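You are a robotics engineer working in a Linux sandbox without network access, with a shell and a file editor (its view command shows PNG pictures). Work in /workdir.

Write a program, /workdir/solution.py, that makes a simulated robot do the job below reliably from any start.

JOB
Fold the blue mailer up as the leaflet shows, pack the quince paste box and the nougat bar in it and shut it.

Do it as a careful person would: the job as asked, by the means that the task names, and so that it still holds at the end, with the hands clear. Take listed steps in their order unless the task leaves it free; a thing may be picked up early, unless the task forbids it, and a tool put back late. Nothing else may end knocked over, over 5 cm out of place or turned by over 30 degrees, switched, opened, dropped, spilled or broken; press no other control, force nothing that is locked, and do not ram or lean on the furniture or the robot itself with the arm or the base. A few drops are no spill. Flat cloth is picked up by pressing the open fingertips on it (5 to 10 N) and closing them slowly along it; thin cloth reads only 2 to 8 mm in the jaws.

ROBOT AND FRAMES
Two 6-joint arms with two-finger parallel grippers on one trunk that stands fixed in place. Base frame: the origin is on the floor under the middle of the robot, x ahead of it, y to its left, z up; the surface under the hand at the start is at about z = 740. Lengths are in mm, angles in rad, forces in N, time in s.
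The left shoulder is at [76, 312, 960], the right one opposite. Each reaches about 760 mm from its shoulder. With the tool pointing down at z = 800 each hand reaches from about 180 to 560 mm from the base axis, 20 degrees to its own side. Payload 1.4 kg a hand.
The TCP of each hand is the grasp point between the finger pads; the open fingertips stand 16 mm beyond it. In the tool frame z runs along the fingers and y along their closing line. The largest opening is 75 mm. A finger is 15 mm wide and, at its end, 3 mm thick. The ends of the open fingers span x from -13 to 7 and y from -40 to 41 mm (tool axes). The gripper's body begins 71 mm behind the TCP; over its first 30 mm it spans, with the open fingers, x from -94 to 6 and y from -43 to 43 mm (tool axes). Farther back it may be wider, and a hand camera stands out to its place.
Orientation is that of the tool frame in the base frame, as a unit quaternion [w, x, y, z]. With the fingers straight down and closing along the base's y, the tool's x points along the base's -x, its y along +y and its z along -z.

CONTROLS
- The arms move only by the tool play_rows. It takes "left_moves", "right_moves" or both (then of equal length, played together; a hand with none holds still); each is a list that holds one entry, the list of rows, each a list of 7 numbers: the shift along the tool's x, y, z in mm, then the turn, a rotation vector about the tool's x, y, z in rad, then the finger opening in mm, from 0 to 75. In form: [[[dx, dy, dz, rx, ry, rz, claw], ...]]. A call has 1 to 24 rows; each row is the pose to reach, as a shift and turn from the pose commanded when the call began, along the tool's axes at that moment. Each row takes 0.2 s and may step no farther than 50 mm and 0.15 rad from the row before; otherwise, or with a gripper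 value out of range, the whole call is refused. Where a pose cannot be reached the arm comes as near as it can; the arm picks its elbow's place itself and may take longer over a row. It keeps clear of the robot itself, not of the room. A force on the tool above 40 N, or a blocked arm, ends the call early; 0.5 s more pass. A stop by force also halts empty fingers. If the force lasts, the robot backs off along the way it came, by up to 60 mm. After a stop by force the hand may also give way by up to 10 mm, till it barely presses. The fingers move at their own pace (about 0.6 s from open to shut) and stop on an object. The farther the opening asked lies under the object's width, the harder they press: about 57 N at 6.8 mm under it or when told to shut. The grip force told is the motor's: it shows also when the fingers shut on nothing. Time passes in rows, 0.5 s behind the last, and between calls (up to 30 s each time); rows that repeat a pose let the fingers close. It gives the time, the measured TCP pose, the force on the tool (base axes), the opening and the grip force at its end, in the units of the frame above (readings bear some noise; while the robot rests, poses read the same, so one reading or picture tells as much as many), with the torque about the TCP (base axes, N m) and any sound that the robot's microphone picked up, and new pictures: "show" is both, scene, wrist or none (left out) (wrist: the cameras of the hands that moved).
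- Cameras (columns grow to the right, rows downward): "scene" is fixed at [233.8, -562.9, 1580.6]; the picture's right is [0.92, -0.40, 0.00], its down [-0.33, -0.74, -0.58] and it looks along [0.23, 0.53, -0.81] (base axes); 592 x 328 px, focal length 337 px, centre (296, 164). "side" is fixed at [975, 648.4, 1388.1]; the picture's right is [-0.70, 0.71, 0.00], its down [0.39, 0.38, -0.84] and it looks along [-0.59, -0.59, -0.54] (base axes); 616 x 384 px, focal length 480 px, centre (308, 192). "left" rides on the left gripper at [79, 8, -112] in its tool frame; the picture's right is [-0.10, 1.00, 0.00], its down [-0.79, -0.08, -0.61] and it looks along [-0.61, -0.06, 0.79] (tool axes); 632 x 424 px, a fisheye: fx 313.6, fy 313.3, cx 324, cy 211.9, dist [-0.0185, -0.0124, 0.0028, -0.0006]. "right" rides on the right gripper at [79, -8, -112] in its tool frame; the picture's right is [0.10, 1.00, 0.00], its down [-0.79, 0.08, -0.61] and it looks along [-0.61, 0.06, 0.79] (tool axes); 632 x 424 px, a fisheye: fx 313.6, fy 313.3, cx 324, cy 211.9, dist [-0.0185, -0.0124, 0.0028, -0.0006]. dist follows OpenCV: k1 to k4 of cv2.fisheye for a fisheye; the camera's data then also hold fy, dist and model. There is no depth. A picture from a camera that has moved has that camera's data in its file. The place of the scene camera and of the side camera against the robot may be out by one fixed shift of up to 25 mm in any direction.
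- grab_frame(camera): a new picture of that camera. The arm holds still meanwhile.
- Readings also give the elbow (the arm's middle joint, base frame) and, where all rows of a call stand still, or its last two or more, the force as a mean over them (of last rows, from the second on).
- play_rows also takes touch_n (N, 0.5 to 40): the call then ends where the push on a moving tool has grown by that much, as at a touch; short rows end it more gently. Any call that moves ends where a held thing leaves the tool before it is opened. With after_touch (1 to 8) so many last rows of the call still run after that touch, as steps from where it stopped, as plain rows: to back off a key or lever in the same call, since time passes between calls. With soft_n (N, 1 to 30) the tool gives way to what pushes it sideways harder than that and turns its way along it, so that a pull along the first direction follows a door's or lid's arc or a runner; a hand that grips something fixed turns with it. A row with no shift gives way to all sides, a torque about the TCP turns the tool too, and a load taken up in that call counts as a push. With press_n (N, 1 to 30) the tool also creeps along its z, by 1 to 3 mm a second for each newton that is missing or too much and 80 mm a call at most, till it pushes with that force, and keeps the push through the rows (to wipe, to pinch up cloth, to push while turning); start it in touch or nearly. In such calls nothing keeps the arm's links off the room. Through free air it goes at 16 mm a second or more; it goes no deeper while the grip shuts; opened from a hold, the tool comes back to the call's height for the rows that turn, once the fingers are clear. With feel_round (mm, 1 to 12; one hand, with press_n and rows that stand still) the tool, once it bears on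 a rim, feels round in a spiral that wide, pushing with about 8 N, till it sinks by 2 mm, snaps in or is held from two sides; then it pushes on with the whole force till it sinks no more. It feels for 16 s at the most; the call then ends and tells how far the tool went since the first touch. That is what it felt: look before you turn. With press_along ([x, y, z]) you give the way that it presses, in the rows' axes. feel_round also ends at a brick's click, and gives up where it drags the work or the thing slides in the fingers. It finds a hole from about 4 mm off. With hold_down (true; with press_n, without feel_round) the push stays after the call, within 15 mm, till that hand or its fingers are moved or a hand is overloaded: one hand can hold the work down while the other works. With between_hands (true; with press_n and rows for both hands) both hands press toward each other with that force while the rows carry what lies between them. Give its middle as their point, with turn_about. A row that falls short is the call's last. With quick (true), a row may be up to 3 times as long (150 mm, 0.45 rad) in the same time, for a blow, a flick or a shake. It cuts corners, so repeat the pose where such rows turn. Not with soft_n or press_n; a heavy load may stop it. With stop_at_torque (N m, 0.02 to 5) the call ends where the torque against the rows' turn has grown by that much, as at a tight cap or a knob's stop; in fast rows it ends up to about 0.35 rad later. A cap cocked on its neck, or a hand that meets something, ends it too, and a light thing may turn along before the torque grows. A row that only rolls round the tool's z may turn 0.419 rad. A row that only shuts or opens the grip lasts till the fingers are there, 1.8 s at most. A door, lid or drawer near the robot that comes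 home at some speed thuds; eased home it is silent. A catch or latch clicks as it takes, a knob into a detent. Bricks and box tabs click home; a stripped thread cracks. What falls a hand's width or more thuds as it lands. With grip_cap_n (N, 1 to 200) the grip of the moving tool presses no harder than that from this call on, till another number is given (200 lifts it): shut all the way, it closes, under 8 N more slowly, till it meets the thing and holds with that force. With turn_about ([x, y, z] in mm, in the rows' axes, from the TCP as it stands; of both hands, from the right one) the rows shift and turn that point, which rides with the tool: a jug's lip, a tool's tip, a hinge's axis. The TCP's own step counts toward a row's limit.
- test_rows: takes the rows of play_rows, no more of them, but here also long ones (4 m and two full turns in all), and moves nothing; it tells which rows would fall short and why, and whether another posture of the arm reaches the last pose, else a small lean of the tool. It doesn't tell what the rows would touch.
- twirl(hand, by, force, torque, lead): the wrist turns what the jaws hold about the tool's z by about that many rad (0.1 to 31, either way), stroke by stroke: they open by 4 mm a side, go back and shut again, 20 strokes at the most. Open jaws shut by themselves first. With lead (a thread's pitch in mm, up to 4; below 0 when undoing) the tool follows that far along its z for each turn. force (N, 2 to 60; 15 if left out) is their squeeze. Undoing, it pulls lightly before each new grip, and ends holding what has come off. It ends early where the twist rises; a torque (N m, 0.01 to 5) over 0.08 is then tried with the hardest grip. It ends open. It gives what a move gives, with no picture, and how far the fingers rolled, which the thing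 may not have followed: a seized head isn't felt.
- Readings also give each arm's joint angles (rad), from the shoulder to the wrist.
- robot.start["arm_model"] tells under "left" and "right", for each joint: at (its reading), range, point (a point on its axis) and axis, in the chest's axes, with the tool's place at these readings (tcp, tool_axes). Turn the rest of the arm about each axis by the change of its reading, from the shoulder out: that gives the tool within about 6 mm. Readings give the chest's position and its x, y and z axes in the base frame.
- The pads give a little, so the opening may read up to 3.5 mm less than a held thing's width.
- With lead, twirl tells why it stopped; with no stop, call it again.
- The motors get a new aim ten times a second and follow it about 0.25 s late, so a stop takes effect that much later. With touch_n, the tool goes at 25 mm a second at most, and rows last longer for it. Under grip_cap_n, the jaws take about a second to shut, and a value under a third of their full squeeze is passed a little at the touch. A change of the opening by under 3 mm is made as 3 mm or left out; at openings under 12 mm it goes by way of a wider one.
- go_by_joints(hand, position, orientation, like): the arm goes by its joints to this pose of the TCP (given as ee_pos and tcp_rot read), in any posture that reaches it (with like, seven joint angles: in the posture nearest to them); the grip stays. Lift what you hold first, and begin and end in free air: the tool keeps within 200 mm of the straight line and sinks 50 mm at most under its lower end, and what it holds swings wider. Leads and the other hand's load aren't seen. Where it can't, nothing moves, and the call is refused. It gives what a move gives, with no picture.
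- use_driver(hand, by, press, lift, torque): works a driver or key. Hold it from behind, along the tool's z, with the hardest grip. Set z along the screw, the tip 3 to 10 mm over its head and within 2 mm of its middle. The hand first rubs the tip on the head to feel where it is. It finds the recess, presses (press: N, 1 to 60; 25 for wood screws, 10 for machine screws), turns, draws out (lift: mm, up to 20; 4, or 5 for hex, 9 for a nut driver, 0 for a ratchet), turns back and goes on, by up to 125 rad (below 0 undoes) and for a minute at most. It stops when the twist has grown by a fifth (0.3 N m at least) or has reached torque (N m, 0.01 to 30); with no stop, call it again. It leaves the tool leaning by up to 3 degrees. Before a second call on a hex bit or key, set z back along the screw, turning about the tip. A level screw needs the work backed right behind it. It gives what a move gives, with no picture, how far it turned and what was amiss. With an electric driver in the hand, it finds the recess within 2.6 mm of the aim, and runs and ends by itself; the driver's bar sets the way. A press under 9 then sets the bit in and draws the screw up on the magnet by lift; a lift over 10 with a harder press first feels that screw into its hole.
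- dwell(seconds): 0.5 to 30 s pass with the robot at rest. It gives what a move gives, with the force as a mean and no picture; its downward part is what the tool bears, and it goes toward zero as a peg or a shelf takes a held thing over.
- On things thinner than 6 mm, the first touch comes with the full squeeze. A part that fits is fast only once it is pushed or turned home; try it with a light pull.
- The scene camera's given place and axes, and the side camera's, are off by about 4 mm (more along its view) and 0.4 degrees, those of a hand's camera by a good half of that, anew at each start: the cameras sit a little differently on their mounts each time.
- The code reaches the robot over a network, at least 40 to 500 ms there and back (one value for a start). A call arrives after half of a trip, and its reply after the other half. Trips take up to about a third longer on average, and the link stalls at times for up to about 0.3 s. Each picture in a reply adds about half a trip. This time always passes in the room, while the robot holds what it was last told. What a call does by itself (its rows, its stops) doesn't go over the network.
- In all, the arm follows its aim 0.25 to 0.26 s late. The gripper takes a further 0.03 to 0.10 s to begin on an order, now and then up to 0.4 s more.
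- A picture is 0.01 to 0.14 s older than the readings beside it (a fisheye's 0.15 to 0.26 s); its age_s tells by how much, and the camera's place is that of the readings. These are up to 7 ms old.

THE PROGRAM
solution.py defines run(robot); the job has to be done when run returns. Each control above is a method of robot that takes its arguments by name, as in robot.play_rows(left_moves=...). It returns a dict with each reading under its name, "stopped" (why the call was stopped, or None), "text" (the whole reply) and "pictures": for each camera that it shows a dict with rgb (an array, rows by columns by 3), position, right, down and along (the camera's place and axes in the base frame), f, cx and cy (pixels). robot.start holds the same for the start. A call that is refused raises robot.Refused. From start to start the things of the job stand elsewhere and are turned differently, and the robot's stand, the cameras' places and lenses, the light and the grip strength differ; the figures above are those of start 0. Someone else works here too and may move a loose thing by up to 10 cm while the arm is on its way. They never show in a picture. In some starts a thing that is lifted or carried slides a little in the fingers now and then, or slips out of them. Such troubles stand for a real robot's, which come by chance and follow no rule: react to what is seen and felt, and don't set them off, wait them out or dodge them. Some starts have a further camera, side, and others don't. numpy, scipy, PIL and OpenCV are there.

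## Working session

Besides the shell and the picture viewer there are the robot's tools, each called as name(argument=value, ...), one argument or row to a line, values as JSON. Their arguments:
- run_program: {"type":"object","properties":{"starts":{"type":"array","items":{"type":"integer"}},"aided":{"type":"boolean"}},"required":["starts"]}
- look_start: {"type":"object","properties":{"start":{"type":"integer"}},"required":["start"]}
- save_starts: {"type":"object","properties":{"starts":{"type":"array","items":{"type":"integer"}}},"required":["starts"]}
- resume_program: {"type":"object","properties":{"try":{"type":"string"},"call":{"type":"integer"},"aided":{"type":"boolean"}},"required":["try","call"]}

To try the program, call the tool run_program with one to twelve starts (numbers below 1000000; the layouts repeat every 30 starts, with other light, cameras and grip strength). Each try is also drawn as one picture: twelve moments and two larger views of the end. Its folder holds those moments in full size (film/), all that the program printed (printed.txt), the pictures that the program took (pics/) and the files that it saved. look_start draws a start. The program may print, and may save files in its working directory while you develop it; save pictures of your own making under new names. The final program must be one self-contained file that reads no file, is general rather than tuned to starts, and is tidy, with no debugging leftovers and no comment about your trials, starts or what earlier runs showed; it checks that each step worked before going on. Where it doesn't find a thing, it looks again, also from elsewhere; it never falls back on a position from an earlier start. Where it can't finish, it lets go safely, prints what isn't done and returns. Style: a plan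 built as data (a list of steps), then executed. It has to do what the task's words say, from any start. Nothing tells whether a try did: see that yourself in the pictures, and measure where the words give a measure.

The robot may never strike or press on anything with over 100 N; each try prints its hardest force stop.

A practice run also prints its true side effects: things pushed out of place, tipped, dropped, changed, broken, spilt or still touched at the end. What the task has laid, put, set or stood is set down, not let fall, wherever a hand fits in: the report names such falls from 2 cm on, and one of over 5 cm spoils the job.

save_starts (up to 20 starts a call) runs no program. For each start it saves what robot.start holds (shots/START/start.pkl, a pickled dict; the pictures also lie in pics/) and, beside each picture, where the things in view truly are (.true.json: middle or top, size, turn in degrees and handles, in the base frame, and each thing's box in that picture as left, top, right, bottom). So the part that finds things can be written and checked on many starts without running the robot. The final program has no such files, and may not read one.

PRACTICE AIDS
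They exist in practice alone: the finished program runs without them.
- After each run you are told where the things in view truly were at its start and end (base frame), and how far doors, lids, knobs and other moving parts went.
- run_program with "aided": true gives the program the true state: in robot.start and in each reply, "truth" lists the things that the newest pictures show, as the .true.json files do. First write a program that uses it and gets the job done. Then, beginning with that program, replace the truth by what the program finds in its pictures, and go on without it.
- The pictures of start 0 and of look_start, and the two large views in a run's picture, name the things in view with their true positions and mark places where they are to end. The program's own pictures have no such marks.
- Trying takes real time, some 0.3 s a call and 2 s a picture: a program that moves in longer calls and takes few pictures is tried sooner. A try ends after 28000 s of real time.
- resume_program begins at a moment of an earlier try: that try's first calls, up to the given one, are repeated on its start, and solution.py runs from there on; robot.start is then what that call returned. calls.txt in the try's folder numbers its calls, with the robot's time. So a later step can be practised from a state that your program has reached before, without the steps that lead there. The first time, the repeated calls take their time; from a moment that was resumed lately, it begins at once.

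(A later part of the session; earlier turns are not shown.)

```bash
cd /workdir/dev && cat mot1.py sk.py
```

```text
import pickle, time, base64
np.set_printoptions(precision=1, suppress=True, linewidth=170)
DOWN = np.diag([-1.0, 1, -1])
rad = np.radians
KP=np.array([80,80,80,10,10,10.])

def aim(yaw=0, pitch=0, roll=0):
    """fingers lean by pitch so that they point toward heading yaw; roll about the fingers"""
    return rz(rad(yaw)) @ ry(-rad(pitch)) @ DOWN @ rz(rad(roll))

def ori(M, head, pitch=0, lean=0):
    '''head: body side in M; pitch: hand leans back toward its camera; lean>0: hand leans to the right of head'''
    return M[:3,:3] @ rz(rad(head)) @ rx(rad(lean)) @ ry(-rad(pitch)) @ DOWN

def at(R, p, tip=(0, 0, 16)):
    return pose(R, np.asarray(p, float) - R @ np.asarray(tip, float))

def between(A, B, s):
    return pose(A[:3, :3] @ turn(s * rotvec(A[:3, :3].T @ B[:3, :3])), A[:3, 3] + s * (B[:3, 3] - A[:3, 3]))

SHORT={'front wall':'F','back wall':'B','lid':'L','tuck flap':'T'}
for _s in('left','right'):
    SHORT.update({_s+' front ear':_s[0]+'fe',_s+' back ear':_s[0]+'be',_s+' outer wall':_s[0]+'O',_s+' wall top':_s[0]+'T',_s+' inner wall':_s[0]+'I',_s+' lid wing':_s[0]+'W'})
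OUT=[]
def fm(v): return '('+','.join(str(int(round(x))) for x in v)+')'
def say(*a): OUT.append(' '.join(str(x) for x in a))

class Bot:
    def __init__(s, robot, state):
        s.r = robot; s.told={}; s.log = []; s.cmd = {}; s.open = {}; s.T = {}; s.q = {}; s.lead={}; s.goal={}; s.Tr={}; s.F={}; s.ang={}; s.bias={}; s.push={h:np.zeros(3) for h in SIDE}
        s.n=state['n']-1; s.cal=state['cal']; s.mem=state.get('mem',{})
        if 'cmd' in state:
            for k in('cmd','open','lead','goal','bias','push','ang'): setattr(s,k,dict(state[k]))
        s.take(robot.start)
    def take(s, r):
        if 'left_ee_pos' in r:
            s.last = r
            for h in SIDE:
                s.Tr[h] = pose(Rot.from_quat(r[h + '_tcp_rot'], scalar_first=True).as_matrix(), r[h + '_ee_pos'])
                s.q[h] = (ik(h,s.Tr[h])[0]+joints_of(h, r[h + '_joint angles']))/2
                new=h not in s.cmd
                if new: s.cmd[h] = s.Tr[h].copy(); s.open[h] = r[h + '_opening']; s.lead[h]=np.zeros(6); s.bias[h]=np.zeros(6)
                dr=np.clip((ik(h,s.cmd[h])[0]-s.q[h])/FRICTION*2,-1,1)
                s.T[h]=true_pose(h,s.q[h]+sag(h,s.q[h],dr),s.cal[h][0])
                if new: s.goal[h]=s.T[h]
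                s.F[h]=np.array(r.get(h+'_mean force',r[h+'_contact_force']))
        for t in r.get('truth',[]):
            if t['name']=='blue mailer': s.m=t
            if 'now' in t: s.ang[SHORT[t['name'][12:]]]=t['now']
        ax={SHORT[t['name'][12:]]:np.array(t['axis']) for t in r.get('truth',[]) if 'now' in t}
        for k,kids,sg in(('B',('rbe','lbe'),1),('F',('rfe','lfe'),-1),('L',('rW','lW'),1)):
            for c in kids:
                if k not in ax and c in ax:
                    a=rz(-rad(s.m['yaw']))@ax[c]*(-1 if c[0]=='r' else 1)*sg
                    s.ang[k]=(np.degrees(np.arctan2(a[2],a[1]*sg))+90)%360-90-(s.ang.get('B',0) if k=='L' else 0)
        e = {k: v for k, v in r.items() if k != 'pictures'}
        e['pictures'] = {c: {k: v for k, v in p.items() if k != 'rgb'} for c, p in r.get('pictures', {}).items()}
        for k in('cmd','open','lead','goal','T','q','cal','bias','push','ang','mem'): e[k]=dict(getattr(s,k))
        s.n+=1; e['n']=s.n; s.log.append(e)
        if r.get('stopped'): say('STOP', s.n, r['stopped'][:90])
        for k in r:
            if 'out of reach' in k: raise RuntimeError(f'{s.n} {k[:5]} {r[k]}')
            if 'sound' in k or 'heard' in k: say('SOUND',s.n,r[k])
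        return r
    def joints(s,h,T):
        N=T
        for i in range(3):
            q,mg=ik(h,N); N=N@inv(true_pose(h,q+sag(h,q,0),s.cal[h][0]))@T
        return ik(h,N)
    def jump(s, h, T):
        C=fk(h,s.joints(h,T)[0])
        r = s.r.go_by_joints(hand=h, position=C[:3, 3].tolist(), orientation=Rot.from_matrix(C[:3, :3]).as_quat(scalar_first=True).tolist())
        s.cmd[h] = C; s.goal[h]=T; s.lead[h]=np.zeros(6); s.bias[h]=np.zeros(6); return s.take(r)
    def play(s, paths, **kw):
        n = max(len(p) for p in paths.values())
        show = kw.pop('show', None); seq={h:[] for h in paths}; prev={h:s.cmd[h] for h in paths}; q0={h:s.joints(h,s.goal[h])[0] for h in paths}; worst=9
        for j in range(n):
            C={};m=1
            for h,p in paths.items():
                T, o, F = p[min(j, len(p) - 1)]
                q,mg=s.joints(h,T)
                if mg<worst: worst,wq=mg,q
                s.lead[h]=np.clip(s.lead[h]+(q-q0[h])/rad(.15),-1,1); q0[h]=q
                P,A,N=chain(h,q); dq=np.cross(A,apply(N,[0,0,16])-P)@F/1000/KP; s.push[h]=F
                C[h]=fk(h,q+dq+s.lead[h]*(FRICTION+BACKLASH)+s.bias[h]); s.goal[h]=T; s.open[h]=o
                D=inv(prev[h])@C[h]; m=max(m,int(np.linalg.norm(D[:3,3])/48)+1,int(np.linalg.norm(rotvec(D[:3,:3]))/.14)+1)
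            for h in paths:
                seq[h]+=[(between(prev[h],C[h],(i+1)/m),s.open[h]) for i in range(m)]; prev[h]=C[h]
        if worst<0: say('LIMIT',np.degrees(wq))
        n=len(seq[h])
        for i in range(0, n, 24):
            args = dict(kw)
            for h in paths:
                rows=[]
                for C,o in seq[h][i:i+24]:
                    D = inv(s.cmd[h]) @ C
                    rows.append([*map(float, D[:3, 3]), *map(float, rotvec(D[:3, :3])), float(o)])
                args[h + '_moves'] = [rows]; s.cmd[h] = C
            if show and i + 24 >= n: args['show'] = show
            r = s.take(s.r.play_rows(**args))
            if r['stopped'] and 'held thing' in r['stopped']:

                for h in SIDE: s.cmd[h]=s.Tr[h] if h in paths else s.cmd[h]
                return s.play({h:p[-1:]*2 for h,p in paths.items()},show=show,**kw)
            if r['stopped']: raise RuntimeError(r['text'][:600])
        return r
    def press(s,h,F,n=2,**kw):
        s.goal[h]=s.T[h];s.lead[h]=np.zeros(6);s.bias[h]=s.q[h]-s.joints(h,s.T[h])[0]
        r=s.move(h,dict(F=F,n=n),hold=1,**kw);s.bias[h]=np.zeros(6);return r
    def via(s,h,Ts,o=None,step=25,F=None):
        A=s.goal[h];p=[];F0=s.push[h];o = s.open[h] if o is None else o;F=np.zeros(3) if F is None else np.array(F,float)
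        for T in Ts:
            m=1
            if isinstance(T,dict): o=T.get('o',o);F=np.array(T.get('F',F),float);m=T.get('n',1);step=T.get('step',step);T=T.get('T',A)
            n = int(max(m, np.ceil(np.linalg.norm(T[:3, 3] - A[:3, 3]) / step), np.ceil(np.linalg.norm(rotvec(A[:3, :3].T @ T[:3, :3])) / min(.11,step/60)+np.linalg.norm(F-F0)/2.5)))
            p+=[(between(A, T, (i + 1) / n), o, F0+(F-F0)*(i+1)/n) for i in range(n)];A=T;F0=F
        return p
    def move(s, h, T, o=None, step=25, hold=0, F=None, **kw):
        p = s.via(h, T if isinstance(T,list) else [T], o, step, F)
        return s.play({h: p + p[-1:] * hold}, **kw)
    def M(s):
        a=rad(s.m['yaw']);c=np.array(s.m['centre']);num=a*60**2;den=60**2
        for t in s.log[-1]['truth']:
            k={'front wall':-90,'back wall':90,'lid':90,'tuck flap':90,'right outer wall':0,'right wall top':0,'right inner wall':0,'left outer wall':180,'left wall top':180,'left inner wall':180}.get(t['name'][12:])
            if k is not None:
                for p in(t['pivot'],t['centre']):
                    d=np.array(p)-c;w=d[0]**2+d[1]**2;e=(np.arctan2(d[1],d[0])-rad(k)-a+np.pi)%(2*np.pi)-np.pi
                    if abs(e)<.1: num+=w*(a+e);den+=w
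        return pose(rz(num/den),[c[0],c[1],740])
    def settle(s,h,n=2,tol=.7):
        for i in range(n):
            if np.linalg.norm(s.err(h))<tol: break
            dq=s.joints(h,s.goal[h])[0]-s.joints(h,s.T[h])[0]
            flip=(dq*s.lead[h]<0)&(abs(dq)>rad(.1))
            s.lead[h]=np.where(flip,np.sign(dq),s.lead[h]); s.bias[h]=np.where(flip,-s.bias[h]-dq,s.bias[h]+dq)
            s.move(h,s.goal[h])
    def err(s,h): return apply(s.T[h],[0,0,16])-apply(s.goal[h],[0,0,16])
    def grab(s, *cs):
        for c in cs: r=s.take(s.r.grab_frame(camera=c))
        return r
    def rep(s,tag='',hs=(),M=None):
        M=pose(None,[0,0,740]) if M is None else M
        say(s.n,tag,*[f"{h[0]}{fm(apply(inv(M)@s.T[h],[0,0,16]))} e{fm(s.err(h)@M[:3,:3])} F{fm(s.F[h]@M[:3,:3])} o{s.last[h+'_opening']:.0f}" for h in hs],'|',*[int(x) for x in s.m['centre']],int(s.m['yaw']),s.m['tilt'],*[f'{k}{v:.0f}' for k,v in s.ang.items() if abs(v-s.told.get(k,0))>1.5])
        s.told.update({k:v for k,v in s.ang.items() if abs(v-s.told.get(k,0))>1.5})
    def save(s):
        pickle.dump(s.log, open('log.pkl', 'wb')); open('out.txt','w').write('\n'.join(OUT)+'\n')

M13=pose(rz(-1.6262750868870595),[439.68651407472174,-36.9537060887365,740.])
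def run(robot):
    b=Bot(robot,pickle.loads(base64.b64decode(STATE)))
    try: exp(b)
    except Exception:
        import traceback; say(traceback.format_exc().strip().split(chr(10))[-1],[f.lineno for f in traceback.extract_tb(__import__("sys").exc_info()[2])])
    finally: b.save()
SG={'right':1,'left':-1};TIP=(7,0,15.5)
def hp(h,M,p,head,pitch=0,lean=0,tip=TIP):
    s=SG[h]
    return at(ori(M,90+s*(head-90),pitch,s*lean),apply(M,[s*p[0],p[1],p[2]]),(tip[0],s*tip[1],tip[2]))
def hv(h,M,*v): return M[:3,:3]@[SG[h]*v[0],v[1],v[2]]
def up(T,z): return pose(None,[0,0,z])@T
def getM(b): b.grab('scene');return b.M()
def tipM(b,h,M,C=TIP): return apply(inv(M)@b.T[h],(C[0],SG[h]*C[1],C[2]))
def pry(b,h,name,head,p,out,width,pitch=30,cap=14,N=20,top=36):
    M=getM(b)
    s=-np.sign(np.cross([np.cos(rad(head)),np.sin(rad(head)),0],out)[2])
    o=min(75,width+15);mid=np.array(p,float)+np.array(out)*(width/2-2)
    A=lambda z:hp(h,M,mid+[0,0,z],head,pitch,s*np.degrees(2.4/o))
    b.move(h,[dict(T=A(60),o=o),A(20),dict(T=A(7),step=3)],hold=2,grip_cap_n=200);b.settle(h)
    b.move(h,[dict(T=A(1.5),step=2),dict(F=(0,0,-N),n=4)],hold=1)
    b.move(h,dict(F=(0,0,-N),o=0),F=(0,0,-N),hold=6,grip_cap_n=cap)
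    w=b.last[h+'_opening'];C=(7,s*w/2,15.5);c=tipM(b,h,M,C)*[SG[h],1,1]
    b.move(h,[hp(h,M,c,head,pitch,-s*a,C) for a in np.linspace(0,top,int(top/3))],F=(0,0,-N),show='wrist');b.rep(f'pry {name} w{w} {c} {b.last[h+"_finger_force"]}',[h],M)
    b.move(h,[dict(T=b.goal[h],F=(0,0,0),o=75,n=4),up(b.goal[h],30),A(90)],grip_cap_n=200,show='both');b.rep('done')
    return b.ang[name]>5
def hold(b,h,M,p,head=180,pitch=38,lean=0,N=18,z=60):
    A=lambda z:hp(h,M,(p[0],p[1],z),head,pitch,lean)
    b.move(h,[dict(T=A(z),o=0),A(18),dict(T=A(3),step=3),dict(F=(0,0,-5),n=2)],hold=1)
    b.press(h,(0,0,-N*.7));b.rep('hold',[h],M);b.press(h,(0,0,-N));b.rep('hold',[h],M)
def release(b,h,z=40):
    b.press(h,(0,0,-3));T=b.goal[h]=b.T[h]
    b.move(h,[dict(T=T,F=(0,0,0)),dict(T=up(T,10),step=4),dict(T=up(T,z),step=25)])
def park(b,h,M,z=150): b.move(h,hp(h,M,(230,-60,z),130,30))
def lowest(T,o): return apply(T,[[x,s*(o/2+t),15.5] for x in(-4,7) for s in(1,-1) for t in(0,3)])[:,2].min()-740
def rest(T,o,z): return up(T,z-lowest(T,o))
def foldF(b,M,dwell=10):
    h='right';o=26;C=(1,o/2,15.5);x=65
    def W(a,lean,o,back=0,pitch=25,r=40): return hp(h,M,(x,-59-r*np.cos(rad(a))-back*np.sin(rad(a)),1.5+r*np.sin(rad(a))-back*np.cos(rad(a))),180,pitch,-lean,(1,o/2,15.5))
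    def FF(a,ft,fr=0): c,s=np.cos(rad(a)),np.sin(rad(a));return hv(h,M,0,fr*c+ft*s,-fr*s+ft*c)
    A=lambda y,z:rest(hp(h,M,(x,y,0),180,10,-38,C),o,z)
    b.move(h,[dict(T=A(-140,50),o=o),A(-135,20),dict(T=A(-128,8),step=3)],hold=2,grip_cap_n=200);say(tipM(b,h,M,C),lowest(b.T[h],o))
    b.move(h,dict(T=A(-114,3.5),step=3),hold=1,show='wrist');b.rep(f'in {tipM(b,h,M,C)}',[h],M)
    for a,lean,r,back,fr in[(20,38,53,9,1),(35,38,50,6,1),(55,36,42,2,0)]:
        b.move(h,W(a,lean,o,back,a/2.2,r),step=4,F=FF(a,3.5,fr));b.rep(f'a{a} {tipM(b,h,M,C)}',[h],M)
    b.move(h,[dict(T=W(55,35,3,1.5),o=3,n=3),dict(o=0,F=(0,0,0),n=4)],F=FF(55,3),grip_cap_n=30,show='wrist');b.rep('pinch',[h],M)
    last=55
    for a in(75,100,126):
        b.move(h,[W(u,90-u,3,1.5,min(38,u/2.2)) for u in np.linspace(last,a,6)[1:]],show='wrist');last=a;b.rep(f'a{a}',[h],M)
    b.move(h,dict(T=W(130,-30,20,1.5,38,46),o=20,n=4),F=FF(130,4),grip_cap_n=200);b.rep('open',[h],M)
    b.move(h,W(143,-30,20,1.5,38,50),step=3,F=FF(140,5),show='both');b.rep('end',[h],M)
    b.take(b.r.dwell(seconds=dwell))
    b.move(h,[W(a,l,20,1.5,30,50) for a,l in[(125,-20),(110,-10),(90,5),(70,15)]],step=8,show='wrist');b.rep('back')
    b.move(h,up(b.goal[h],50),show='both');b.rep('off')
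def foldB(b,M,dwell=10,top=142):
    h='right';o=30;C=(1,-o/2,15.5);Y=192
    A=lambda x,z:rest(hp(h,M,(x,Y,0),90,5,54,C),o,z)
    b.move(h,[dict(T=hp(h,M,(220,0,130),110,30,20),o=o),A(190,70),A(160,20),dict(T=A(147,8),step=3)],hold=2,grip_cap_n=200)
    b.move(h,dict(T=A(130,2.5),step=3),hold=1,show='wrist');b.rep(f'in {tipM(b,h,M,C)}',[h],M)
    def W(a,x=100,o=3,d=None):
        phi=np.interp(a,[0,10,30,70],[-5,0,8,20]);w=np.interp(a,[4,12,25,45,70,100,125,148],[35,28,20,15,8,-3,-18,-35])
        W=M@pose(None,[0,-(np.interp(a,[87,112],[0,20]) if d is None else d),0])@panel_poses({'B':a,'L':np.interp(a,[0,12,100,135],[0,6,6,-1]) if d is None else -1,'rW':w})['rW']
        return at(ori(W,90,-phi,90),apply(W,[x,Y,0]),(1,-o/2,15.5))
    def FF(a,ft,fr=0): c,s=np.cos(rad(a)),np.sin(rad(a));return hv(h,M,0,-fr*c-ft*s,-fr*s+ft*c)
    b.move(h,[W(0,122,o),W(2,108,o),dict(T=W(4,97,14),o=14,n=3),dict(T=W(4),o=0,n=6)],step=3,hold=1,show='wrist',F=hv(h,M,-1,0,1),grip_cap_n=14);b.rep('slot',[h],M);last=4
    for a in(30,65,87):
        b.move(h,[dict(T=W(u),F=FF(u,2)) for u in np.linspace(last,a,8)[1:]],show='wrist');b.rep('up',[h],M);last=a
    assert b.ang['B']>70
    b.move(h,[dict(F=FF(87,2)+(0,0,-7),n=3)],F=FF(87,2),grip_cap_n=25,show='both');b.rep('pinch',[h],M)
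    release(b,'left',15);b.move('left',[pose(None,hv('left',M,*v))@b.goal['left'] for v in((40,12,25),(160,12,70))],show='scene');b.rep('left out',[h],M);last=87
    for a in(100,115,130,top):
        b.move(h,[dict(T=W(u),F=hv(h,M,0,-np.interp(u,[100,120],[2,0]),-np.interp(u,[100,125],[7,3]))) for u in np.linspace(last,a,5)[1:]],show='both');last=a;b.rep(f'a{a}',[h],M)
    b.take(b.r.dwell(seconds=dwell))
    b.move(h,[dict(T=W(u,d=20),F=(0,0,-3)) for u in np.linspace(last,94,12)[1:]],show='both');b.rep('back',[h],M)
    b.move(h,[dict(o=40,n=3),W(88,d=20),W(88,d=20)@pose(None,[0,0,-100])],show='both');b.rep('off')

def onF(h,M,a,pitch=15,r=35,x=40): return hp(h,M,(x,-59-r*np.cos(rad(a)),1.5+r*np.sin(rad(a))),180,pitch,a-90,(1,0,15.5))
def gripF(b,h,M,a,pitch=15,x=40):
    b.move(h,[dict(T=up(onF(h,M,a,pitch,90,x),30),o=30),onF(h,M,a,pitch,80,x),dict(T=onF(h,M,a,pitch,35,x),step=8)],hold=1,grip_cap_n=200)
    b.move(h,dict(o=0,n=4),show='wrist');b.rep('gripF',[h],M)
def swingF(b,h,M,a0,a1,pitch=15,N=4,x=40):
    b.move(h,[onF(h,M,a,pitch,35,x) for a in np.linspace(a0,a1,int(abs(a1-a0)/5)+2)],F=(0,0,-N),hold=1,show='both');b.rep(f'swing {a1}',[h],M)
def carry(b,h,M,x,y,yaw):
    N=pose(rz(rad(yaw)),[x,y,740]);G=inv(M)@b.goal[h]
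    b.move(h,[between(M,N,u)@G for u in np.linspace(0,1,12)],step=10,hold=1,show='scene');b.rep('carry',[h],N);return N
def letgo(b,h,o=30,back=50):
    T=b.goal[h];b.move(h,[dict(T=T,F=(0,0,0),n=2),dict(o=o,n=3),dict(T=T@pose(None,[0,0,-back]),step=10)],F=b.push[h])

def hq(h,M,p,az,tilt,roll,tip=(1,0,15.5)):
    s=SG[h];R=M[:3,:3]@rz(rad(90+s*(az+180-90)))@ry(-rad(tilt))@DOWN@rz(rad(s*roll))
    return at(R,apply(M,[s*p[0],p[1],p[2]]),(tip[0],s*tip[1],tip[2]))
def ears(b,h,M,dwell=5):
    o0=(-25,54,-58);o1=(-32,44,-20)
    b.move(h,[dict(T=hq(h,M,(200,100,70),*o0),o=0),hq(h,M,(175,108,32),*o0),dict(T=hq(h,M,(137,104,32),*o0),step=10)],show='wrist');b.rep('behind',[h],M)
    P=[(135,74,32,30,o0),(132,46,32,45,(-38,48,-58)),(118,28,30,65,(-40,45,-50)),(95,24,28,100,(-36,44,-35)),(75,30,27,125,o1),(62,38,27,150,o1)]
    for x,y,z,a,o in P:
        b.move(h,hq(h,M,(x,y,z),*o),F=hv(h,M,-np.sin(rad(a)),-np.cos(rad(a)),0),step=8,hold=1,show='wrist');b.rep('be',[h],M)
    b.take(b.r.dwell(seconds=dwell))
    b.move(h,[hq(h,M,p[:3],*p[4]) for p in P[4:1:-1]]+[hq(h,M,(150,0,85),-20,40,-20)],step=12,show='both');b.rep('off')
def earF(b,h,M,dwell=5):
    o=(-30,45,0)
    b.move(h,[dict(T=hq(h,M,(165,-40,90),*o),o=0),hq(h,M,(140,-95,80),*o),dict(T=hq(h,M,(140,-95,27),*o),step=12)],show='wrist');b.rep('behind',[h],M)
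    for x,y,a,az in[(139,-45,20,-30),(128,-28,50,-15),(100,-28,90,0),(78,-30,120,5),(64,-37,150,10)]:
        b.move(h,hq(h,M,(x,y,27),az,43,0),F=hv(h,M,-np.sin(rad(a)),np.cos(rad(a)),0),step=8,hold=1,show='wrist');b.rep('fe',[h],M)
    b.take(b.r.dwell(seconds=dwell))
    b.move(h,[hq(h,M,(80,-30,27),5,43,0),hq(h,M,(125,-30,30),5,43,0),hq(h,M,(170,-20,85),5,43,0)],step=12,show='both');b.rep('off')
def wall(b,h,M,y=-8,PI=25):
    def P(x,z,lean,o=0,pitch=PI,**k): return dict(T=hp(h,M,(x,y,z),90,pitch,lean,(4,o/2+1.5,15.5)),o=o,**k)
    def A(psi,lean,r=108): return dict(P(98.3+r*np.cos(rad(psi)),1.5+r*np.sin(rad(psi)),lean,0,np.interp(psi,[0,60],[15,PI])),F=hv(h,M,-np.sin(rad(psi)),0,np.cos(rad(psi)))*.7)
    b.move(h,[P(245,70,54,0,15),P(240,25,54,0,15),dict(P(232,10,54,0,15),step=4)],hold=1,grip_cap_n=200)
    b.move(h,P(208,6,54,0,15),step=4,hold=1,show='wrist');b.rep('under',[h],M)
    b.move(h,[A(*a) for a in((8,54,108),(20,54,104),(33,52,98),(45,50,92),(58,44,84),(70,38,79),(83,30,77),(91,25,77))],step=8,show='both');b.rep(f'up',[h],M);assert b.ang[h[0]+'O']>70
    for x,z,l,o,F in((91,79,22,15,(-1,0,-2)),(86,73,22,30,(-.5,0,-4.5)),(81,66,20,34,(-1,0,-5)),(72,60,15,38,(-2,0,-3.5)),(66,50,10,38,(-1.5,0,-3)),(65,40,5,36,(-1,0,-3)),(66,28,0,34,(0,0,-2)),(66,15,0,34,(0,0,-1))):
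        b.move(h,P(x,z,l,o,F=hv(h,M,*F),n=3),step=4,hold=1,show='wrist');b.rep('roll',[h],M)
    b.move(h,[dict(T=onW(h,M,y,17,PI),o=9,n=5),dict(o=0)],hold=2,show='wrist');b.rep('pinch',[h],M)
    for N in (8,16,22,28):
        r=b.press(h,(0,0,-N),show='wrist',grip_cap_n=14);b.rep(f'press {N} {b.last[h+"_finger_force"]}',[h],M)
        if 'click' in r['text']: break
    b.move(h,[dict(T=onW(h,M,y,20,PI),n=4)],hold=1,show='wrist');b.rep('ease',[h],M)
    b.move(h,[dict(o=40,n=3),onW(h,M,-30,110)]);b.grab('scene',h);b.rep('off')
def onW(h,M,y=0,z=30,pitch=25): return hp(h,M,(94.8,y,z),90,pitch,0,(4,0,15.5))
def gripW(b,h,M,y=0,z=30,pitch=25,N=8):
    b.move(h,[dict(T=onW(h,M,y-25,95,pitch),o=40),dict(T=onW(h,M,y,z,pitch),step=12)],hold=1,grip_cap_n=200)
    b.move(h,[dict(o=0,n=4),dict(F=(0,0,-N),n=3)]);b.rep('gripW',[h],M)
def restore(b,h,M):
    o=(-20,35,0)
    b.move(h,[dict(T=hq(h,M,(90,-95,85),*o),o=0),dict(T=hq(h,M,(85,-90,38),*o),step=12)])
    b.move(h,hq(h,M,(85,-63,38),*o),F=hv(h,M,0,2,0),step=6,hold=3,show='both');b.rep('pushF',[h],M)
    b.move(h,[hq(h,M,(85,-80,40),*o),hq(h,M,(100,-85,95),*o)],show='both');b.rep('off')
    o=(5,55,90)
    b.move(h,[hq(h,M,(190,0,100),0,50,45),hq(h,M,(190,115,60),*o),hq(h,M,(85,115,34),*o)])
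    b.move(h,hq(h,M,(82,66,34),*o),F=hv(h,M,0,-2,0),step=6,hold=3,show='both');b.rep('pushB',[h],M)
    b.move(h,[dict(T=hq(h,M,(85,100,36),*o),step=6),dict(T=hq(h,M,(190,100,70),*o),step=25)],show='both');b.rep('off')

def restoreB(b,h,M):
    o=(0,50,0)
    b.move(h,[dict(T=hq(h,M,(175,30,125),*o),o=0),hq(h,M,(175,125,125),*o),hq(h,M,(122,125,125),*o)])
    b.move(h,hq(h,M,(122,45,125),*o),step=8,hold=3,show='both');b.rep('pushB',[h],M)
    b.move(h,[dict(T=hq(h,M,(122,90,125),*o),step=8),dict(T=hq(h,M,(175,90,125),*o),step=25),hq(h,M,(200,20,125),*o)],show='both');b.rep('off')

def thing(b,name):
    b.grab('scene');t=[t for t in b.log[-1]['truth'] if t['name'].startswith(name)][0];return pose(rz(rad(t['yaw'])),[*t['centre'][:2],740])
def over(b,h,P,z,pitch=0):
    c=[at(ori(P,hd,pitch),apply(P,[0,0,z]),(1,0,15.5)) for hd in(0,180)];return max(c,key=lambda T:b.joints(h,T)[1])
def pick(b,h,P):
    b.move(h,[dict(T=over(b,h,P,120),o=75),over(b,h,P,35)],hold=1);b.move(h,[dict(T=over(b,h,P,4),step=6)],hold=1);b.move(h,dict(o=0,n=8),grip_cap_n=8);b.rep('pick',[h]);b.move(h,over(b,h,P,100))
def place(b,h,P):
    b.move(h,[over(b,h,P,100),over(b,h,P,25),dict(T=over(b,h,P,3),step=5),dict(o=75,n=5),dict(T=over(b,h,P,150),step=25)]);b.rep('placed',[h])
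def offW(b,h,M):
    b.move(h,[dict(F=(0,0,0),n=2),dict(o=40,n=3),onW(h,M,-30,100,30)],F=b.push[h]);b.move(h,hp(h,M,(200,-40,130),110,30))
def pack(b,h,name,M,z):
    pick(b,h,thing(b,name));w=b.last[h+'_opening'];A=lambda z:hp(h,M,(15,-4,z),180,0,0,(1,0,15.5))
    b.move(h,[hp(h,M,(310,80,100),180),hp(h,M,(260,-40,100),180),hp(h,M,(60,-35,90),180),A(90)],step=20,hold=2,show='both');b.rep('over',[h],M)
    b.move(h,[A(z+15),dict(T=A(z+3),step=4)],step=10,hold=1,show='both');b.rep('down',[h],M)
    b.move(h,[dict(o=w+12,n=5),A(90),hp(h,M,(120,-30,110),180)],step=15,show='both');b.rep('off',[h],M)
def wing(b,h,M,dwell=10,z=128):
    def W(w,az,o,f=0,r=32): return dict(T=hq(h,M,(87+r*np.cos(rad(w)),59-r*np.sin(rad(w)),z),az,55,0,(1,SG[h]*0,15.5))@pose(None,[0,SG[h]*o/2,0]),o=o,F=hv(h,M,-np.sin(rad(w)),-np.cos(rad(w)),0)*f)
    b.move(h,[dict(T=hq(h,M,(200,20,z+10),-10,55,0),o=50),hq(h,M,(175,59,z),0,55,0),dict(T=W(0,0,0)['T'],step=10)],hold=1,show='wrist',grip_cap_n=200)
    b.move(h,dict(o=0,n=6),grip_cap_n=25);b.rep('pinch',[h],M)
    for a in((25,-27,0),(50,-53,0),(75,-78,0),(95,-70,40,2.5),(125,-60,40,2.5),(150,-55,40,2.5)):
        b.move(h,dict(W(*a),n=3),step=8,hold=1,show='both');b.rep('wing',[h],M)
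    b.take(b.r.dwell(seconds=dwell))
    b.move(h,[W(120,-60,40),W(85,-65,50),W(85,-65,50,0,80),hq(h,M,(190,-50,z+20),-30,45,0)],step=12,show='both');b.rep('off')
def offF(b,h,M):
    letgo(b,h,30,50);b.move(h,hp(h,M,(130,-90,130),170,15));b.move(h,at(aim(-20*SIDE[h],20),(330,260*SIDE[h],880)))

def onT(h,M,L,t,lean,o=3,r=33,pitch=-15,x=0):
    W=M@panel_poses({'B':90,'L':L,'T':t})['T'];p=apply(inv(M)@W,[x,236.4+r,0]);return hp(h,M,p,0,pitch,lean,(1,o/2,15.5))
def lid(b,M):
    h='right';g='left'
    b.move(g,[dict(T=hq(g,M,(180,60,90),10,40,45),o=0),hq(g,M,(130,110,45),35,55,90),hq(g,M,(12,95,30),40,58,90),dict(T=hq(g,M,(10,68,28),40,58,90),step=5)],hold=1,show='both');b.rep('backstop',[g],M)
    def S(L,t,lean,o,N,r=33): return dict(T=onT(h,M,L,t,lean,max(o,3),r),o=o,F=hv(h,M,0,np.sin(rad(L)),-np.cos(rad(L)))*N)
    T=onT(h,M,0,0,35,0)
    b.move(h,[dict(T=T@pose(None,[0,0,-70]),o=60),dict(T=T,step=10)],hold=1,show='both');b.rep('at flap',[h],M)
    b.move(h,[dict(S(0,35,35,0,3),n=6)],hold=1,show='both',grip_cap_n=25);b.rep('pinch',[h],M)
    for a in((0,50,55,0,3),(-6,75,72,0,3),(-12,100,90,0,4),(-10,104,75,35,6),(0,115,65,45,6),(30,115,65,45,6),(45,115,65,45,6),(55,115,65,0,6),(66,112,63,0,6)):
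        b.move(h,[dict(S(*a),n=4)],step=8,hold=1,show='both');b.rep(f'{a}',[h,g],M)
def track(b,h,steps,tag,M,gain=.7):
    for s in steps:
        b.move(h,s,step=6,F=b.push[h],show='both')
        b.bias[h]=b.bias[h]+gain*(b.joints(h,b.goal[h])[0]-b.joints(h,b.T[h])[0]);b.rep(tag,[h],M)
def onT2(h,M,L,t,lean,o,r=35,pitch=-10):
    W=M@panel_poses({'B':90,'L':L,'T':t})['T'];p=apply(inv(M)@W,[0,236.4+r,0]);return hp(h,M,p,0,pitch,lean,(1,-o/2,15.5))
def onL(h,M,L,s,lean,o,pitch=-10):
    W=M@panel_poses({'B':90,'L':L})['L'];p=apply(inv(M)@W,[0,122+s,0]);return hp(h,M,p,0,pitch,lean,(1,o/2,15.5))
```

```bash
cd /workdir/dev && cat geo.py g7.py g8.py common.py mk.py show.py
```

```text
from common import *
exec(open('/workdir/dev/card.py').read())
from scipy.spatial import cKDTree, ConvexHull
rad=np.radians;DOWN=np.diag([-1.0,1,-1])
def ori(M,head,pitch=0,lean=0): return M[:3,:3]@rz(rad(head))@rx(rad(lean))@ry(-rad(pitch))@DOWN
def at(R,p,tip=(0,0,16)): return pose(R,np.asarray(p,float)-R@np.asarray(tip,float))
MC=pose(rz(-np.pi/2),[420,0,740]);I4=pose()
def box(x0,x1,y0,y1,z0,z1): return np.array([[x,y,z] for x in(x0,x1) for y in(y0,y1) for z in(z0,z1)],float)
def cyl(a,b,r,n=10):
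    a=np.array(a,float);b=np.array(b,float);d=unit(b-a);u=unit(np.cross(d,[.3,.5,.8]));v=np.cross(d,u)
    return np.array([p+r*(np.cos(t)*u+np.sin(t)*v) for p in(a,b) for t in np.arange(n)*2*np.pi/n])
SEC=[(15.5,-4,3),(0,-22,6),(-20,-45,12),(-37,-70,17),(-48,-95,20),(-71,-95,20)]
def hand_parts(h,o):
    P=[]
    for s in(1,-1):
        for (z0,x0,t0),(z1,x1,t1) in zip(SEC,SEC[1:]):
            P.append((('f+' if s>0 else 'f-')+('tip' if z0>10 else ''),np.array([[x,s*(o/2+y),z] for z,xa,t in((z0,x0,t0),(z1,x1,t1)) for x in(xa,7) for y in(0,t)],float)))
    P+=[('body',box(-94,6,-43,43,-101,-71)),('motor',cyl([-44,0,-101],[-44,0,-200],33)),('cam',box(62,100,-25,25,-140,-98)),('stalk',cyl([-20,0,-130],[79,0,-130],8))]
    return P
def surf(V,step=4):
    H=ConvexHull(V,qhull_options='QJ');out=[]
    for t in H.simplices:
        a,b,c=V[t];n=int(max(np.linalg.norm(a-b),np.linalg.norm(a-c),np.linalg.norm(b-c))/step)+1
        i,j=np.meshgrid(np.arange(n+1),np.arange(n+1));k=i+j<=n
        out.append(a+np.outer(i[k]/n,b-a)+np.outer(j[k]/n,c-a))
    p=np.vstack(out);return p[np.unique(np.round(p/step*1.5),axis=0,return_index=True)[1]]
_c={}
def hand_pts(o):
    o=round(o)
    if o not in _c:
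        d={}
        for n,V in hand_parts('right',o): d.setdefault(n,[]).append(np.vstack([V,surf(V,2.5 if n[0]=='f' else 5)]))
        _c[o]={n:np.vstack(v) for n,v in d.items()}
    return _c[o]
def arm_parts(h,T):
    q,mg=ik(h,T);P,A,_=chain(h,q)
    return q,mg,[('upper',cyl(P[1],P[2],38)),('elbow',cyl(P[2]-A[2]*50,P[2]+A[2]*50,45)),('fore',cyl(P[2]+unit(np.cross(P[3]-P[2],A[2]))*45,P[3],33)),('w3',cyl(P[3]-A[3]*45,P[3]+A[3]*45,33)),('w4',cyl(P[4]-A[4]*88,P[4]+A[4]*30,36))]
def poly_dist(p,poly):
    poly=np.array(poly,float);a=poly;b=np.roll(poly,-1,0);d=b-a
    w=p[:,None,:2]-a;t=np.clip((w*d).sum(-1)/(d*d).sum(-1),0,1);e=np.linalg.norm(w-t[...,None]*d,axis=-1).min(1)
    ins=(((a[:,1]>p[:,1:2])!=(b[:,1]>p[:,1:2]))&(p[:,:1]<a[:,0]+d[:,0]*(p[:,1:2]-a[:,1])/np.where(d[:,1]==0,1e-9,d[:,1]))).sum(1)%2==1
    return np.where(ins,-e,e)
def check(hands,folds,M=MC,lim=6,tag=''):
    """hands: {h:(T in base frame,o)}"""
    PP=panel_poses(folds);s=tag;allp={}
    for h,(T,o) in hands.items():
        q,mg,ap=arm_parts(h,T);pts={n:apply(T,p) for n,p in hand_pts(o).items()};pts.update({n:surf(V,12) for n,V in ap})
        s+=f' {h[0].upper()} q{np.degrees(q).round().astype(int).tolist()} m{np.degrees(mg):.0f}'
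        for n,p in pts.items():
            if p[:,2].min()-740<lim*(1 if n[0]=='f' and n!='fore' else 3): s+=f' {n}/table:{p[:,2].min()-740:.0f}'
            if n!='upper':
                d=np.linalg.norm(np.maximum(0,np.maximum([-80,-400,800]-p,p-[160,400,860])),axis=1).min()
                if d<25: s+=f' {n}/PLATFORM:{d:.0f}'
            for k,(_,_,_,poly) in PANELS.items():
                l=apply(inv(M@PP[k]),p);near=abs(l[:,2]-1.5)<lim+1.5
                if near.any():
                    e=poly_dist(l[near],poly);d=np.hypot(np.maximum(e,0),np.maximum(abs(l[near,2]-1.5)-1.5,0))
                    if d.min()<lim: s+=f' {n}/{k}:'+(f'{d.min():.0f}' if d.min()>0 else f'X{-e[d==0].min():.0f}')
        d=cKDTree(np.vstack([pts['fore'],pts['w3'],pts['upper']])).query(pts['cam'])[0].min()
        if d<20: s+=f' cam/ARM:{d:.0f}'
        allp[h]=np.vstack([p[::3] for p in pts.values()])
    if len(allp)==2: s+=f' || {cKDTree(allp["left"]).query(allp["right"])[0].min():.0f}'
    print(s)
def draw(hands,folds,M=MC,views=((-90,0),(0,0),(-60,35)),size=330,span=520):
    PP=panel_poses(folds);tris=[]
    for k,(_,_,_,poly) in PANELS.items():
        V=apply(PP[k],[(x,y,1.5) for x,y in poly]);c=V.mean(0)
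        tris+=[(np.array([c,a,b]),(70,130,220) if k[-1] not in'eW' else (70,190,220)) for a,b in zip(V,np.roll(V,-1,0))]
    for h,(T,o) in hands.items():
        for n,V in [(n,apply(T,V)) for n,V in hand_parts(h,o)]+arm_parts(h,T)[2]:
            V=apply(inv(M),V);tris+=[(V[t],(200,90,80) if h=='right' else (90,180,90)) for t in ConvexHull(V,qhull_options='QJ').simplices]
    ims=[]
    for az,el in views:
        e=rz(rad(az))@ry(-rad(el));im=np.full((size,size,3),255,np.uint8);zb=np.full((size,size),-1e9)
        for t,col in tris:
            n=np.cross(t[1]-t[0],t[2]-t[0]);ln=np.linalg.norm(n)
            if ln<1e-6: continue
            p=(t-[0,0,110])@e;u=np.c_[p[:,1],-p[:,2]]*size/span+size/2
            A=np.c_[u,np.ones(3)];m=np.zeros((size,size),np.uint8);cv2.fillConvexPoly(m,np.round(u*16).astype(np.int32),1,shift=4);yy,xx=np.nonzero(m)
            z=np.clip(np.c_[xx,yy,xx*0+1]@np.linalg.lstsq(A,p[:,0],rcond=1e-4)[0],p[:,0].min(),p[:,0].max());k=z>zb[yy,xx]
            zb[yy[k],xx[k]]=z[k];im[yy[k],xx[k]]=np.array(col)*(.5+.5*abs(n@unit([.3,-.5,.8]))/ln)
        ims.append(im)
    return ims
SG={'right':1,'left':-1}
def hp(h,M,p,head,pitch=0,lean=0,tip=(7,0,15.5)):
    s=SG[h];return at(ori(M,90+s*(head-90),pitch,s*lean),apply(M,[s*p[0],p[1],p[2]]),(tip[0],s*tip[1],tip[2]))
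HB=np.vstack([V for n,V in hand_parts('right',8) if n[0]!='f']+[cyl([-44,0,-150],[-44,0,-151],33)])
def score(h,T):
    """joint margin deg, table clearance, platform clearance"""
    q,mg,ap=arm_parts(h,T);p=np.vstack([apply(T,HB),ap[3][1],ap[4][1]])
    return int(np.degrees(mg)),int(p[:,2].min()-740),int(np.linalg.norm(np.maximum(0,np.maximum([-80,-400,800]-p,p-[160,400,860])),axis=1).min())
def sc1(h,T): a,b,c=score(h,T);return min(a,b/1.2,c/1.5)
def hq(h,M,p,az,tilt,roll,tip=(1,0,15.5)):
    """hand leans by tilt toward azimuth az; roll 0: camera below"""
    s=SG[h];R=M[:3,:3]@rz(rad(90+s*(az+180-90)))@ry(-rad(tilt))@DOWN@rz(rad(s*roll))
    return at(R,apply(M,[s*p[0],p[1],p[2]]),(tip[0],s*tip[1],tip[2]))
_d={}
def clear(T,o,folds,M,skip=()):
    if o not in _d: _d[o]=np.vstack([p[::2] for p in hand_pts(o).values()])
    best=(40,'');PP=panel_poses(folds)
    for k,(_,_,_,poly) in PANELS.items():
        if k in skip: continue
        l=apply(inv(M@PP[k])@T,_d[o]);lo=np.min(poly,0)-best[0];hi=np.max(poly,0)+best[0]
        near=(abs(l[:,2]-1.5)<best[0]+1.5)&(l[:,:2]>lo).all(1)&(l[:,:2]<hi).all(1)
        if near.any(): best=min(best,(int(np.hypot(np.maximum(poly_dist(l[near],poly),0),np.maximum(abs(l[near,2]-1.5)-1.5,0)).min()),k))
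    return best
def swept(T,o,folds,M,k):
    """range of fold angles of panel k that the hand occupies"""
    _,pt,way,poly=PANELS[k];l=apply(inv(M@panel_poses({**folds,k:0})[k])@T,np.vstack(list(hand_pts(o).values())))-[*pt,1.5]
    w=np.array(way,float);u=l[:,:2]@w;r=np.hypot(u,l[:,2]);f=l[:,:2]+np.outer(r-u,w)+pt
    a=(np.degrees(np.arctan2(l[:,2],u))+120)%360-120;m=poly_dist(f,poly)<0
    return (int(a[m].min()),int(a[m].max())) if m.any() else None
BOX=dict(F=89,B=89,**{s+k:a for s in'lr' for k,a in dict(fe=90,be=90,O=90,T=82,I=98).items()})
def clear2(h,T,o,folds,M,skip=()):
    """clearance of hand and wrist to the card"""
    if o not in _d: _d[o]=np.vstack([p[::2] for p in hand_pts(o).values()])
    ap=arm_parts(h,T)[2];pts=np.vstack([apply(T,_d[o])]+[V[:10]*(1-u)+V[10:]*u for n,V in ap[2:] for u in np.linspace(0,1,9)])
    best=(40,'');PP=panel_poses(folds)
    for k,(_,_,_,poly) in PANELS.items():
        if k in skip: continue
        l=apply(inv(M@PP[k]),pts);lo=np.min(poly,0)-best[0];hi=np.max(poly,0)+best[0]
        near=(abs(l[:,2]-1.5)<best[0]+1.5)&(l[:,:2]>lo).all(1)&(l[:,:2]<hi).all(1)
        if near.any(): best=min(best,(int(np.hypot(np.maximum(poly_dist(l[near],poly),0),np.maximum(abs(l[near,2]-1.5)-1.5,0)).min()),k))
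    return f'{best[0]}{best[1]}'
from geo import *
BOX=dict(F=89,B=89,**{s+k:a for s in'lr' for k,a in dict(fe=90,be=90,O=90,T=82,I=98,W=88).items()})
def onT(h,M,L,t,lean,pitch=0,x=0,r=33,o=3):
    W=M@panel_poses({'B':89,'L':L,'T':t})['T'];p=apply(inv(M)@W,[x,236.4+r,0]);return hp(h,M,p,0,pitch,lean,(1,o/2,15.5))
if __name__=='__main__':
  h='right'
  for yaw in(-110,-90,-70,-50):
    for cx,cy in((410,0),(440,-60),(440,60),(480,0)):
        M=pose(rz(rad(yaw)),[cx,cy,740])
        print(yaw,cx,cy,*[f'| p{p}:'+','.join(str(int(sc1(h,onT(h,M,L,t,l,p)))) for L,t,l in((0,0,0),(0,65,65),(20,100,65),(66,112,65))) for p in(-30,-15,0,15)])
  M=pose(rz(rad(-90)),[410,0,740]);print(inv(M)@onT(h,M,0,90,90,o=30))
from geo import *
from g7 import onT
h='right'
for c in((430,-20,-60),(460,0,-55),(470,20,-50)):
  M=pose(rz(rad(c[2])),[*c[:2],740]);print([score(h,onT(h,M,L,t,l,-15)) for L,t,l in((0,0,35),(0,35,35),(-5,98,98),(-5,98,110),(67,112,65))],score('left',hq('left',M,(10,68,28),40,58,90)))
print(hq(h,I4,(0,0,0),0,55,0)[:3,1])
import sys,glob,json,pickle,os
from PIL import Image
PIXEL_OFFSET=0.5
for f in ('kin','cam','arm'): exec(open(f'/workdir/dev/{f}.py').read())
np.set_printoptions(precision=2,suppress=True,linewidth=170)
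TP=json.load(open('/workdir/dev/true_pose.json'))
def truepose(s): x,y,a=TP[s%30];return pose(rz(a),[x,y,740.0])
def rundir(n): return sorted(glob.glob('/workdir/runs/*'))[n] if n<0 else glob.glob(f'/workdir/runs/{n:03d}_*')[0]
def load(n):
    d=rundir(n);log=pickle.load(open(d+'/log.pkl','rb'))
    fs={c:sorted(glob.glob(f'{d}/pics/*_{c}.png')) for c in('left','right','scene','side')}
    for e in log:
        for c,p in e['pictures'].items():
            if 'jpg' in p: p['rgb']=cv2.imdecode(p['jpg'],1)
            else: p['rgb']=np.array(Image.open(fs[c].pop(0)).convert('RGB'))
    return log
def rect(v,M,z=3,x0=-250,x1=250,y0=-140,y1=310,k=2):
    X,Y=np.meshgrid(np.arange(x0*k,x1*k)/k,np.arange(y1*k,y0*k,-1)/k)
    uv=v.project(apply(M,np.stack([X,Y,X*0+z],-1))).astype(np.float32)
    return cv2.remap(v.rgb,uv[...,0],uv[...,1],cv2.INTER_CUBIC)
def tile(ims,cols,out='/workdir/dev/m.png',scale=1):
    h=max(i.shape[0] for i in ims);w=max(i.shape[1] for i in ims)
    W=np.zeros((h*((len(ims)+cols-1)//cols),w*cols,3),np.uint8)
    for i,im in enumerate(ims): W[i//cols*h:i//cols*h+im.shape[0],i%cols*w:i%cols*w+im.shape[1]]=im
    if scale!=1: W=cv2.resize(W,None,fx=scale,fy=scale,interpolation=cv2.INTER_AREA if scale<1 else cv2.INTER_CUBIC)
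    Image.fromarray(W).save(out)
import sys,base64
from common import *
if len(sys.argv)>2:
    L=pickle.load(open(rundir(int(sys.argv[2]))+'/log.pkl','rb'));n=int(sys.argv[3])
    e=L[n-L[0].get('n',int(sys.argv[4]) if len(sys.argv)>4 else 0)]
    st={k:e[k] for k in('cmd','open','lead','goal','cal','bias','push','mem','ang')};st['n']=n
else: st={'cal':pickle.load(open('cal13.pkl','rb')),'n':0}
src='PIXEL_OFFSET=0.5\n'+''.join(open(f+'.py').read() for f in('kin','cam','arm','card','mot1','sk'))+f'\nSTATE={base64.b64encode(pickle.dumps(st))!r}\n'+open(sys.argv[1]).read()
open('../solution.py','w').write(src)
# show.py run cols scale [cam[:from-to]]... [crop=l,t,r,b]  -> prints out.txt with -p
from common import *
a=[x for x in sys.argv[1:] if x!='-p'];n=int(a[0])
if '-p' in sys.argv: print(open(rundir(n)+'/out.txt').read())
if len(a)>1:
    L=load(n);L=[dict(pictures={})]*L[0].get('n',0)+L;ims=[];crop=None
    for sp in a[3:]:
        if sp.startswith('crop='): crop=list(map(int,sp[5:].split(','))) if sp[5:] else None;continue
        c,_,r=sp.partition(':');idx=[]
        for part in (r or f'1-{len(L)}').split(','):
            lo,_,hi=part.partition('-');idx+=range(int(lo),min(len(L),int(hi or lo)+1))
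        for i in idx:
            if c in L[i]['pictures']:
                im=L[i]['pictures'][c]['rgb']
                if c in SIDE: im=im[::-1,::-1]
                if crop: im=im[crop[1]:crop[3],crop[0]:crop[2]]
                im=cv2.resize(im,None,fx=float(a[2]),fy=float(a[2]),interpolation=cv2.INTER_CUBIC if float(a[2])>1 else cv2.INTER_AREA)
                im=((im/255.)**.7*255).astype(np.uint8)
                cv2.putText(im,f'{i}{c[:2]}',(2,14),0,.5,(255,0,0),2);ims.append(im)
    tile(ims,int(a[1]))
```

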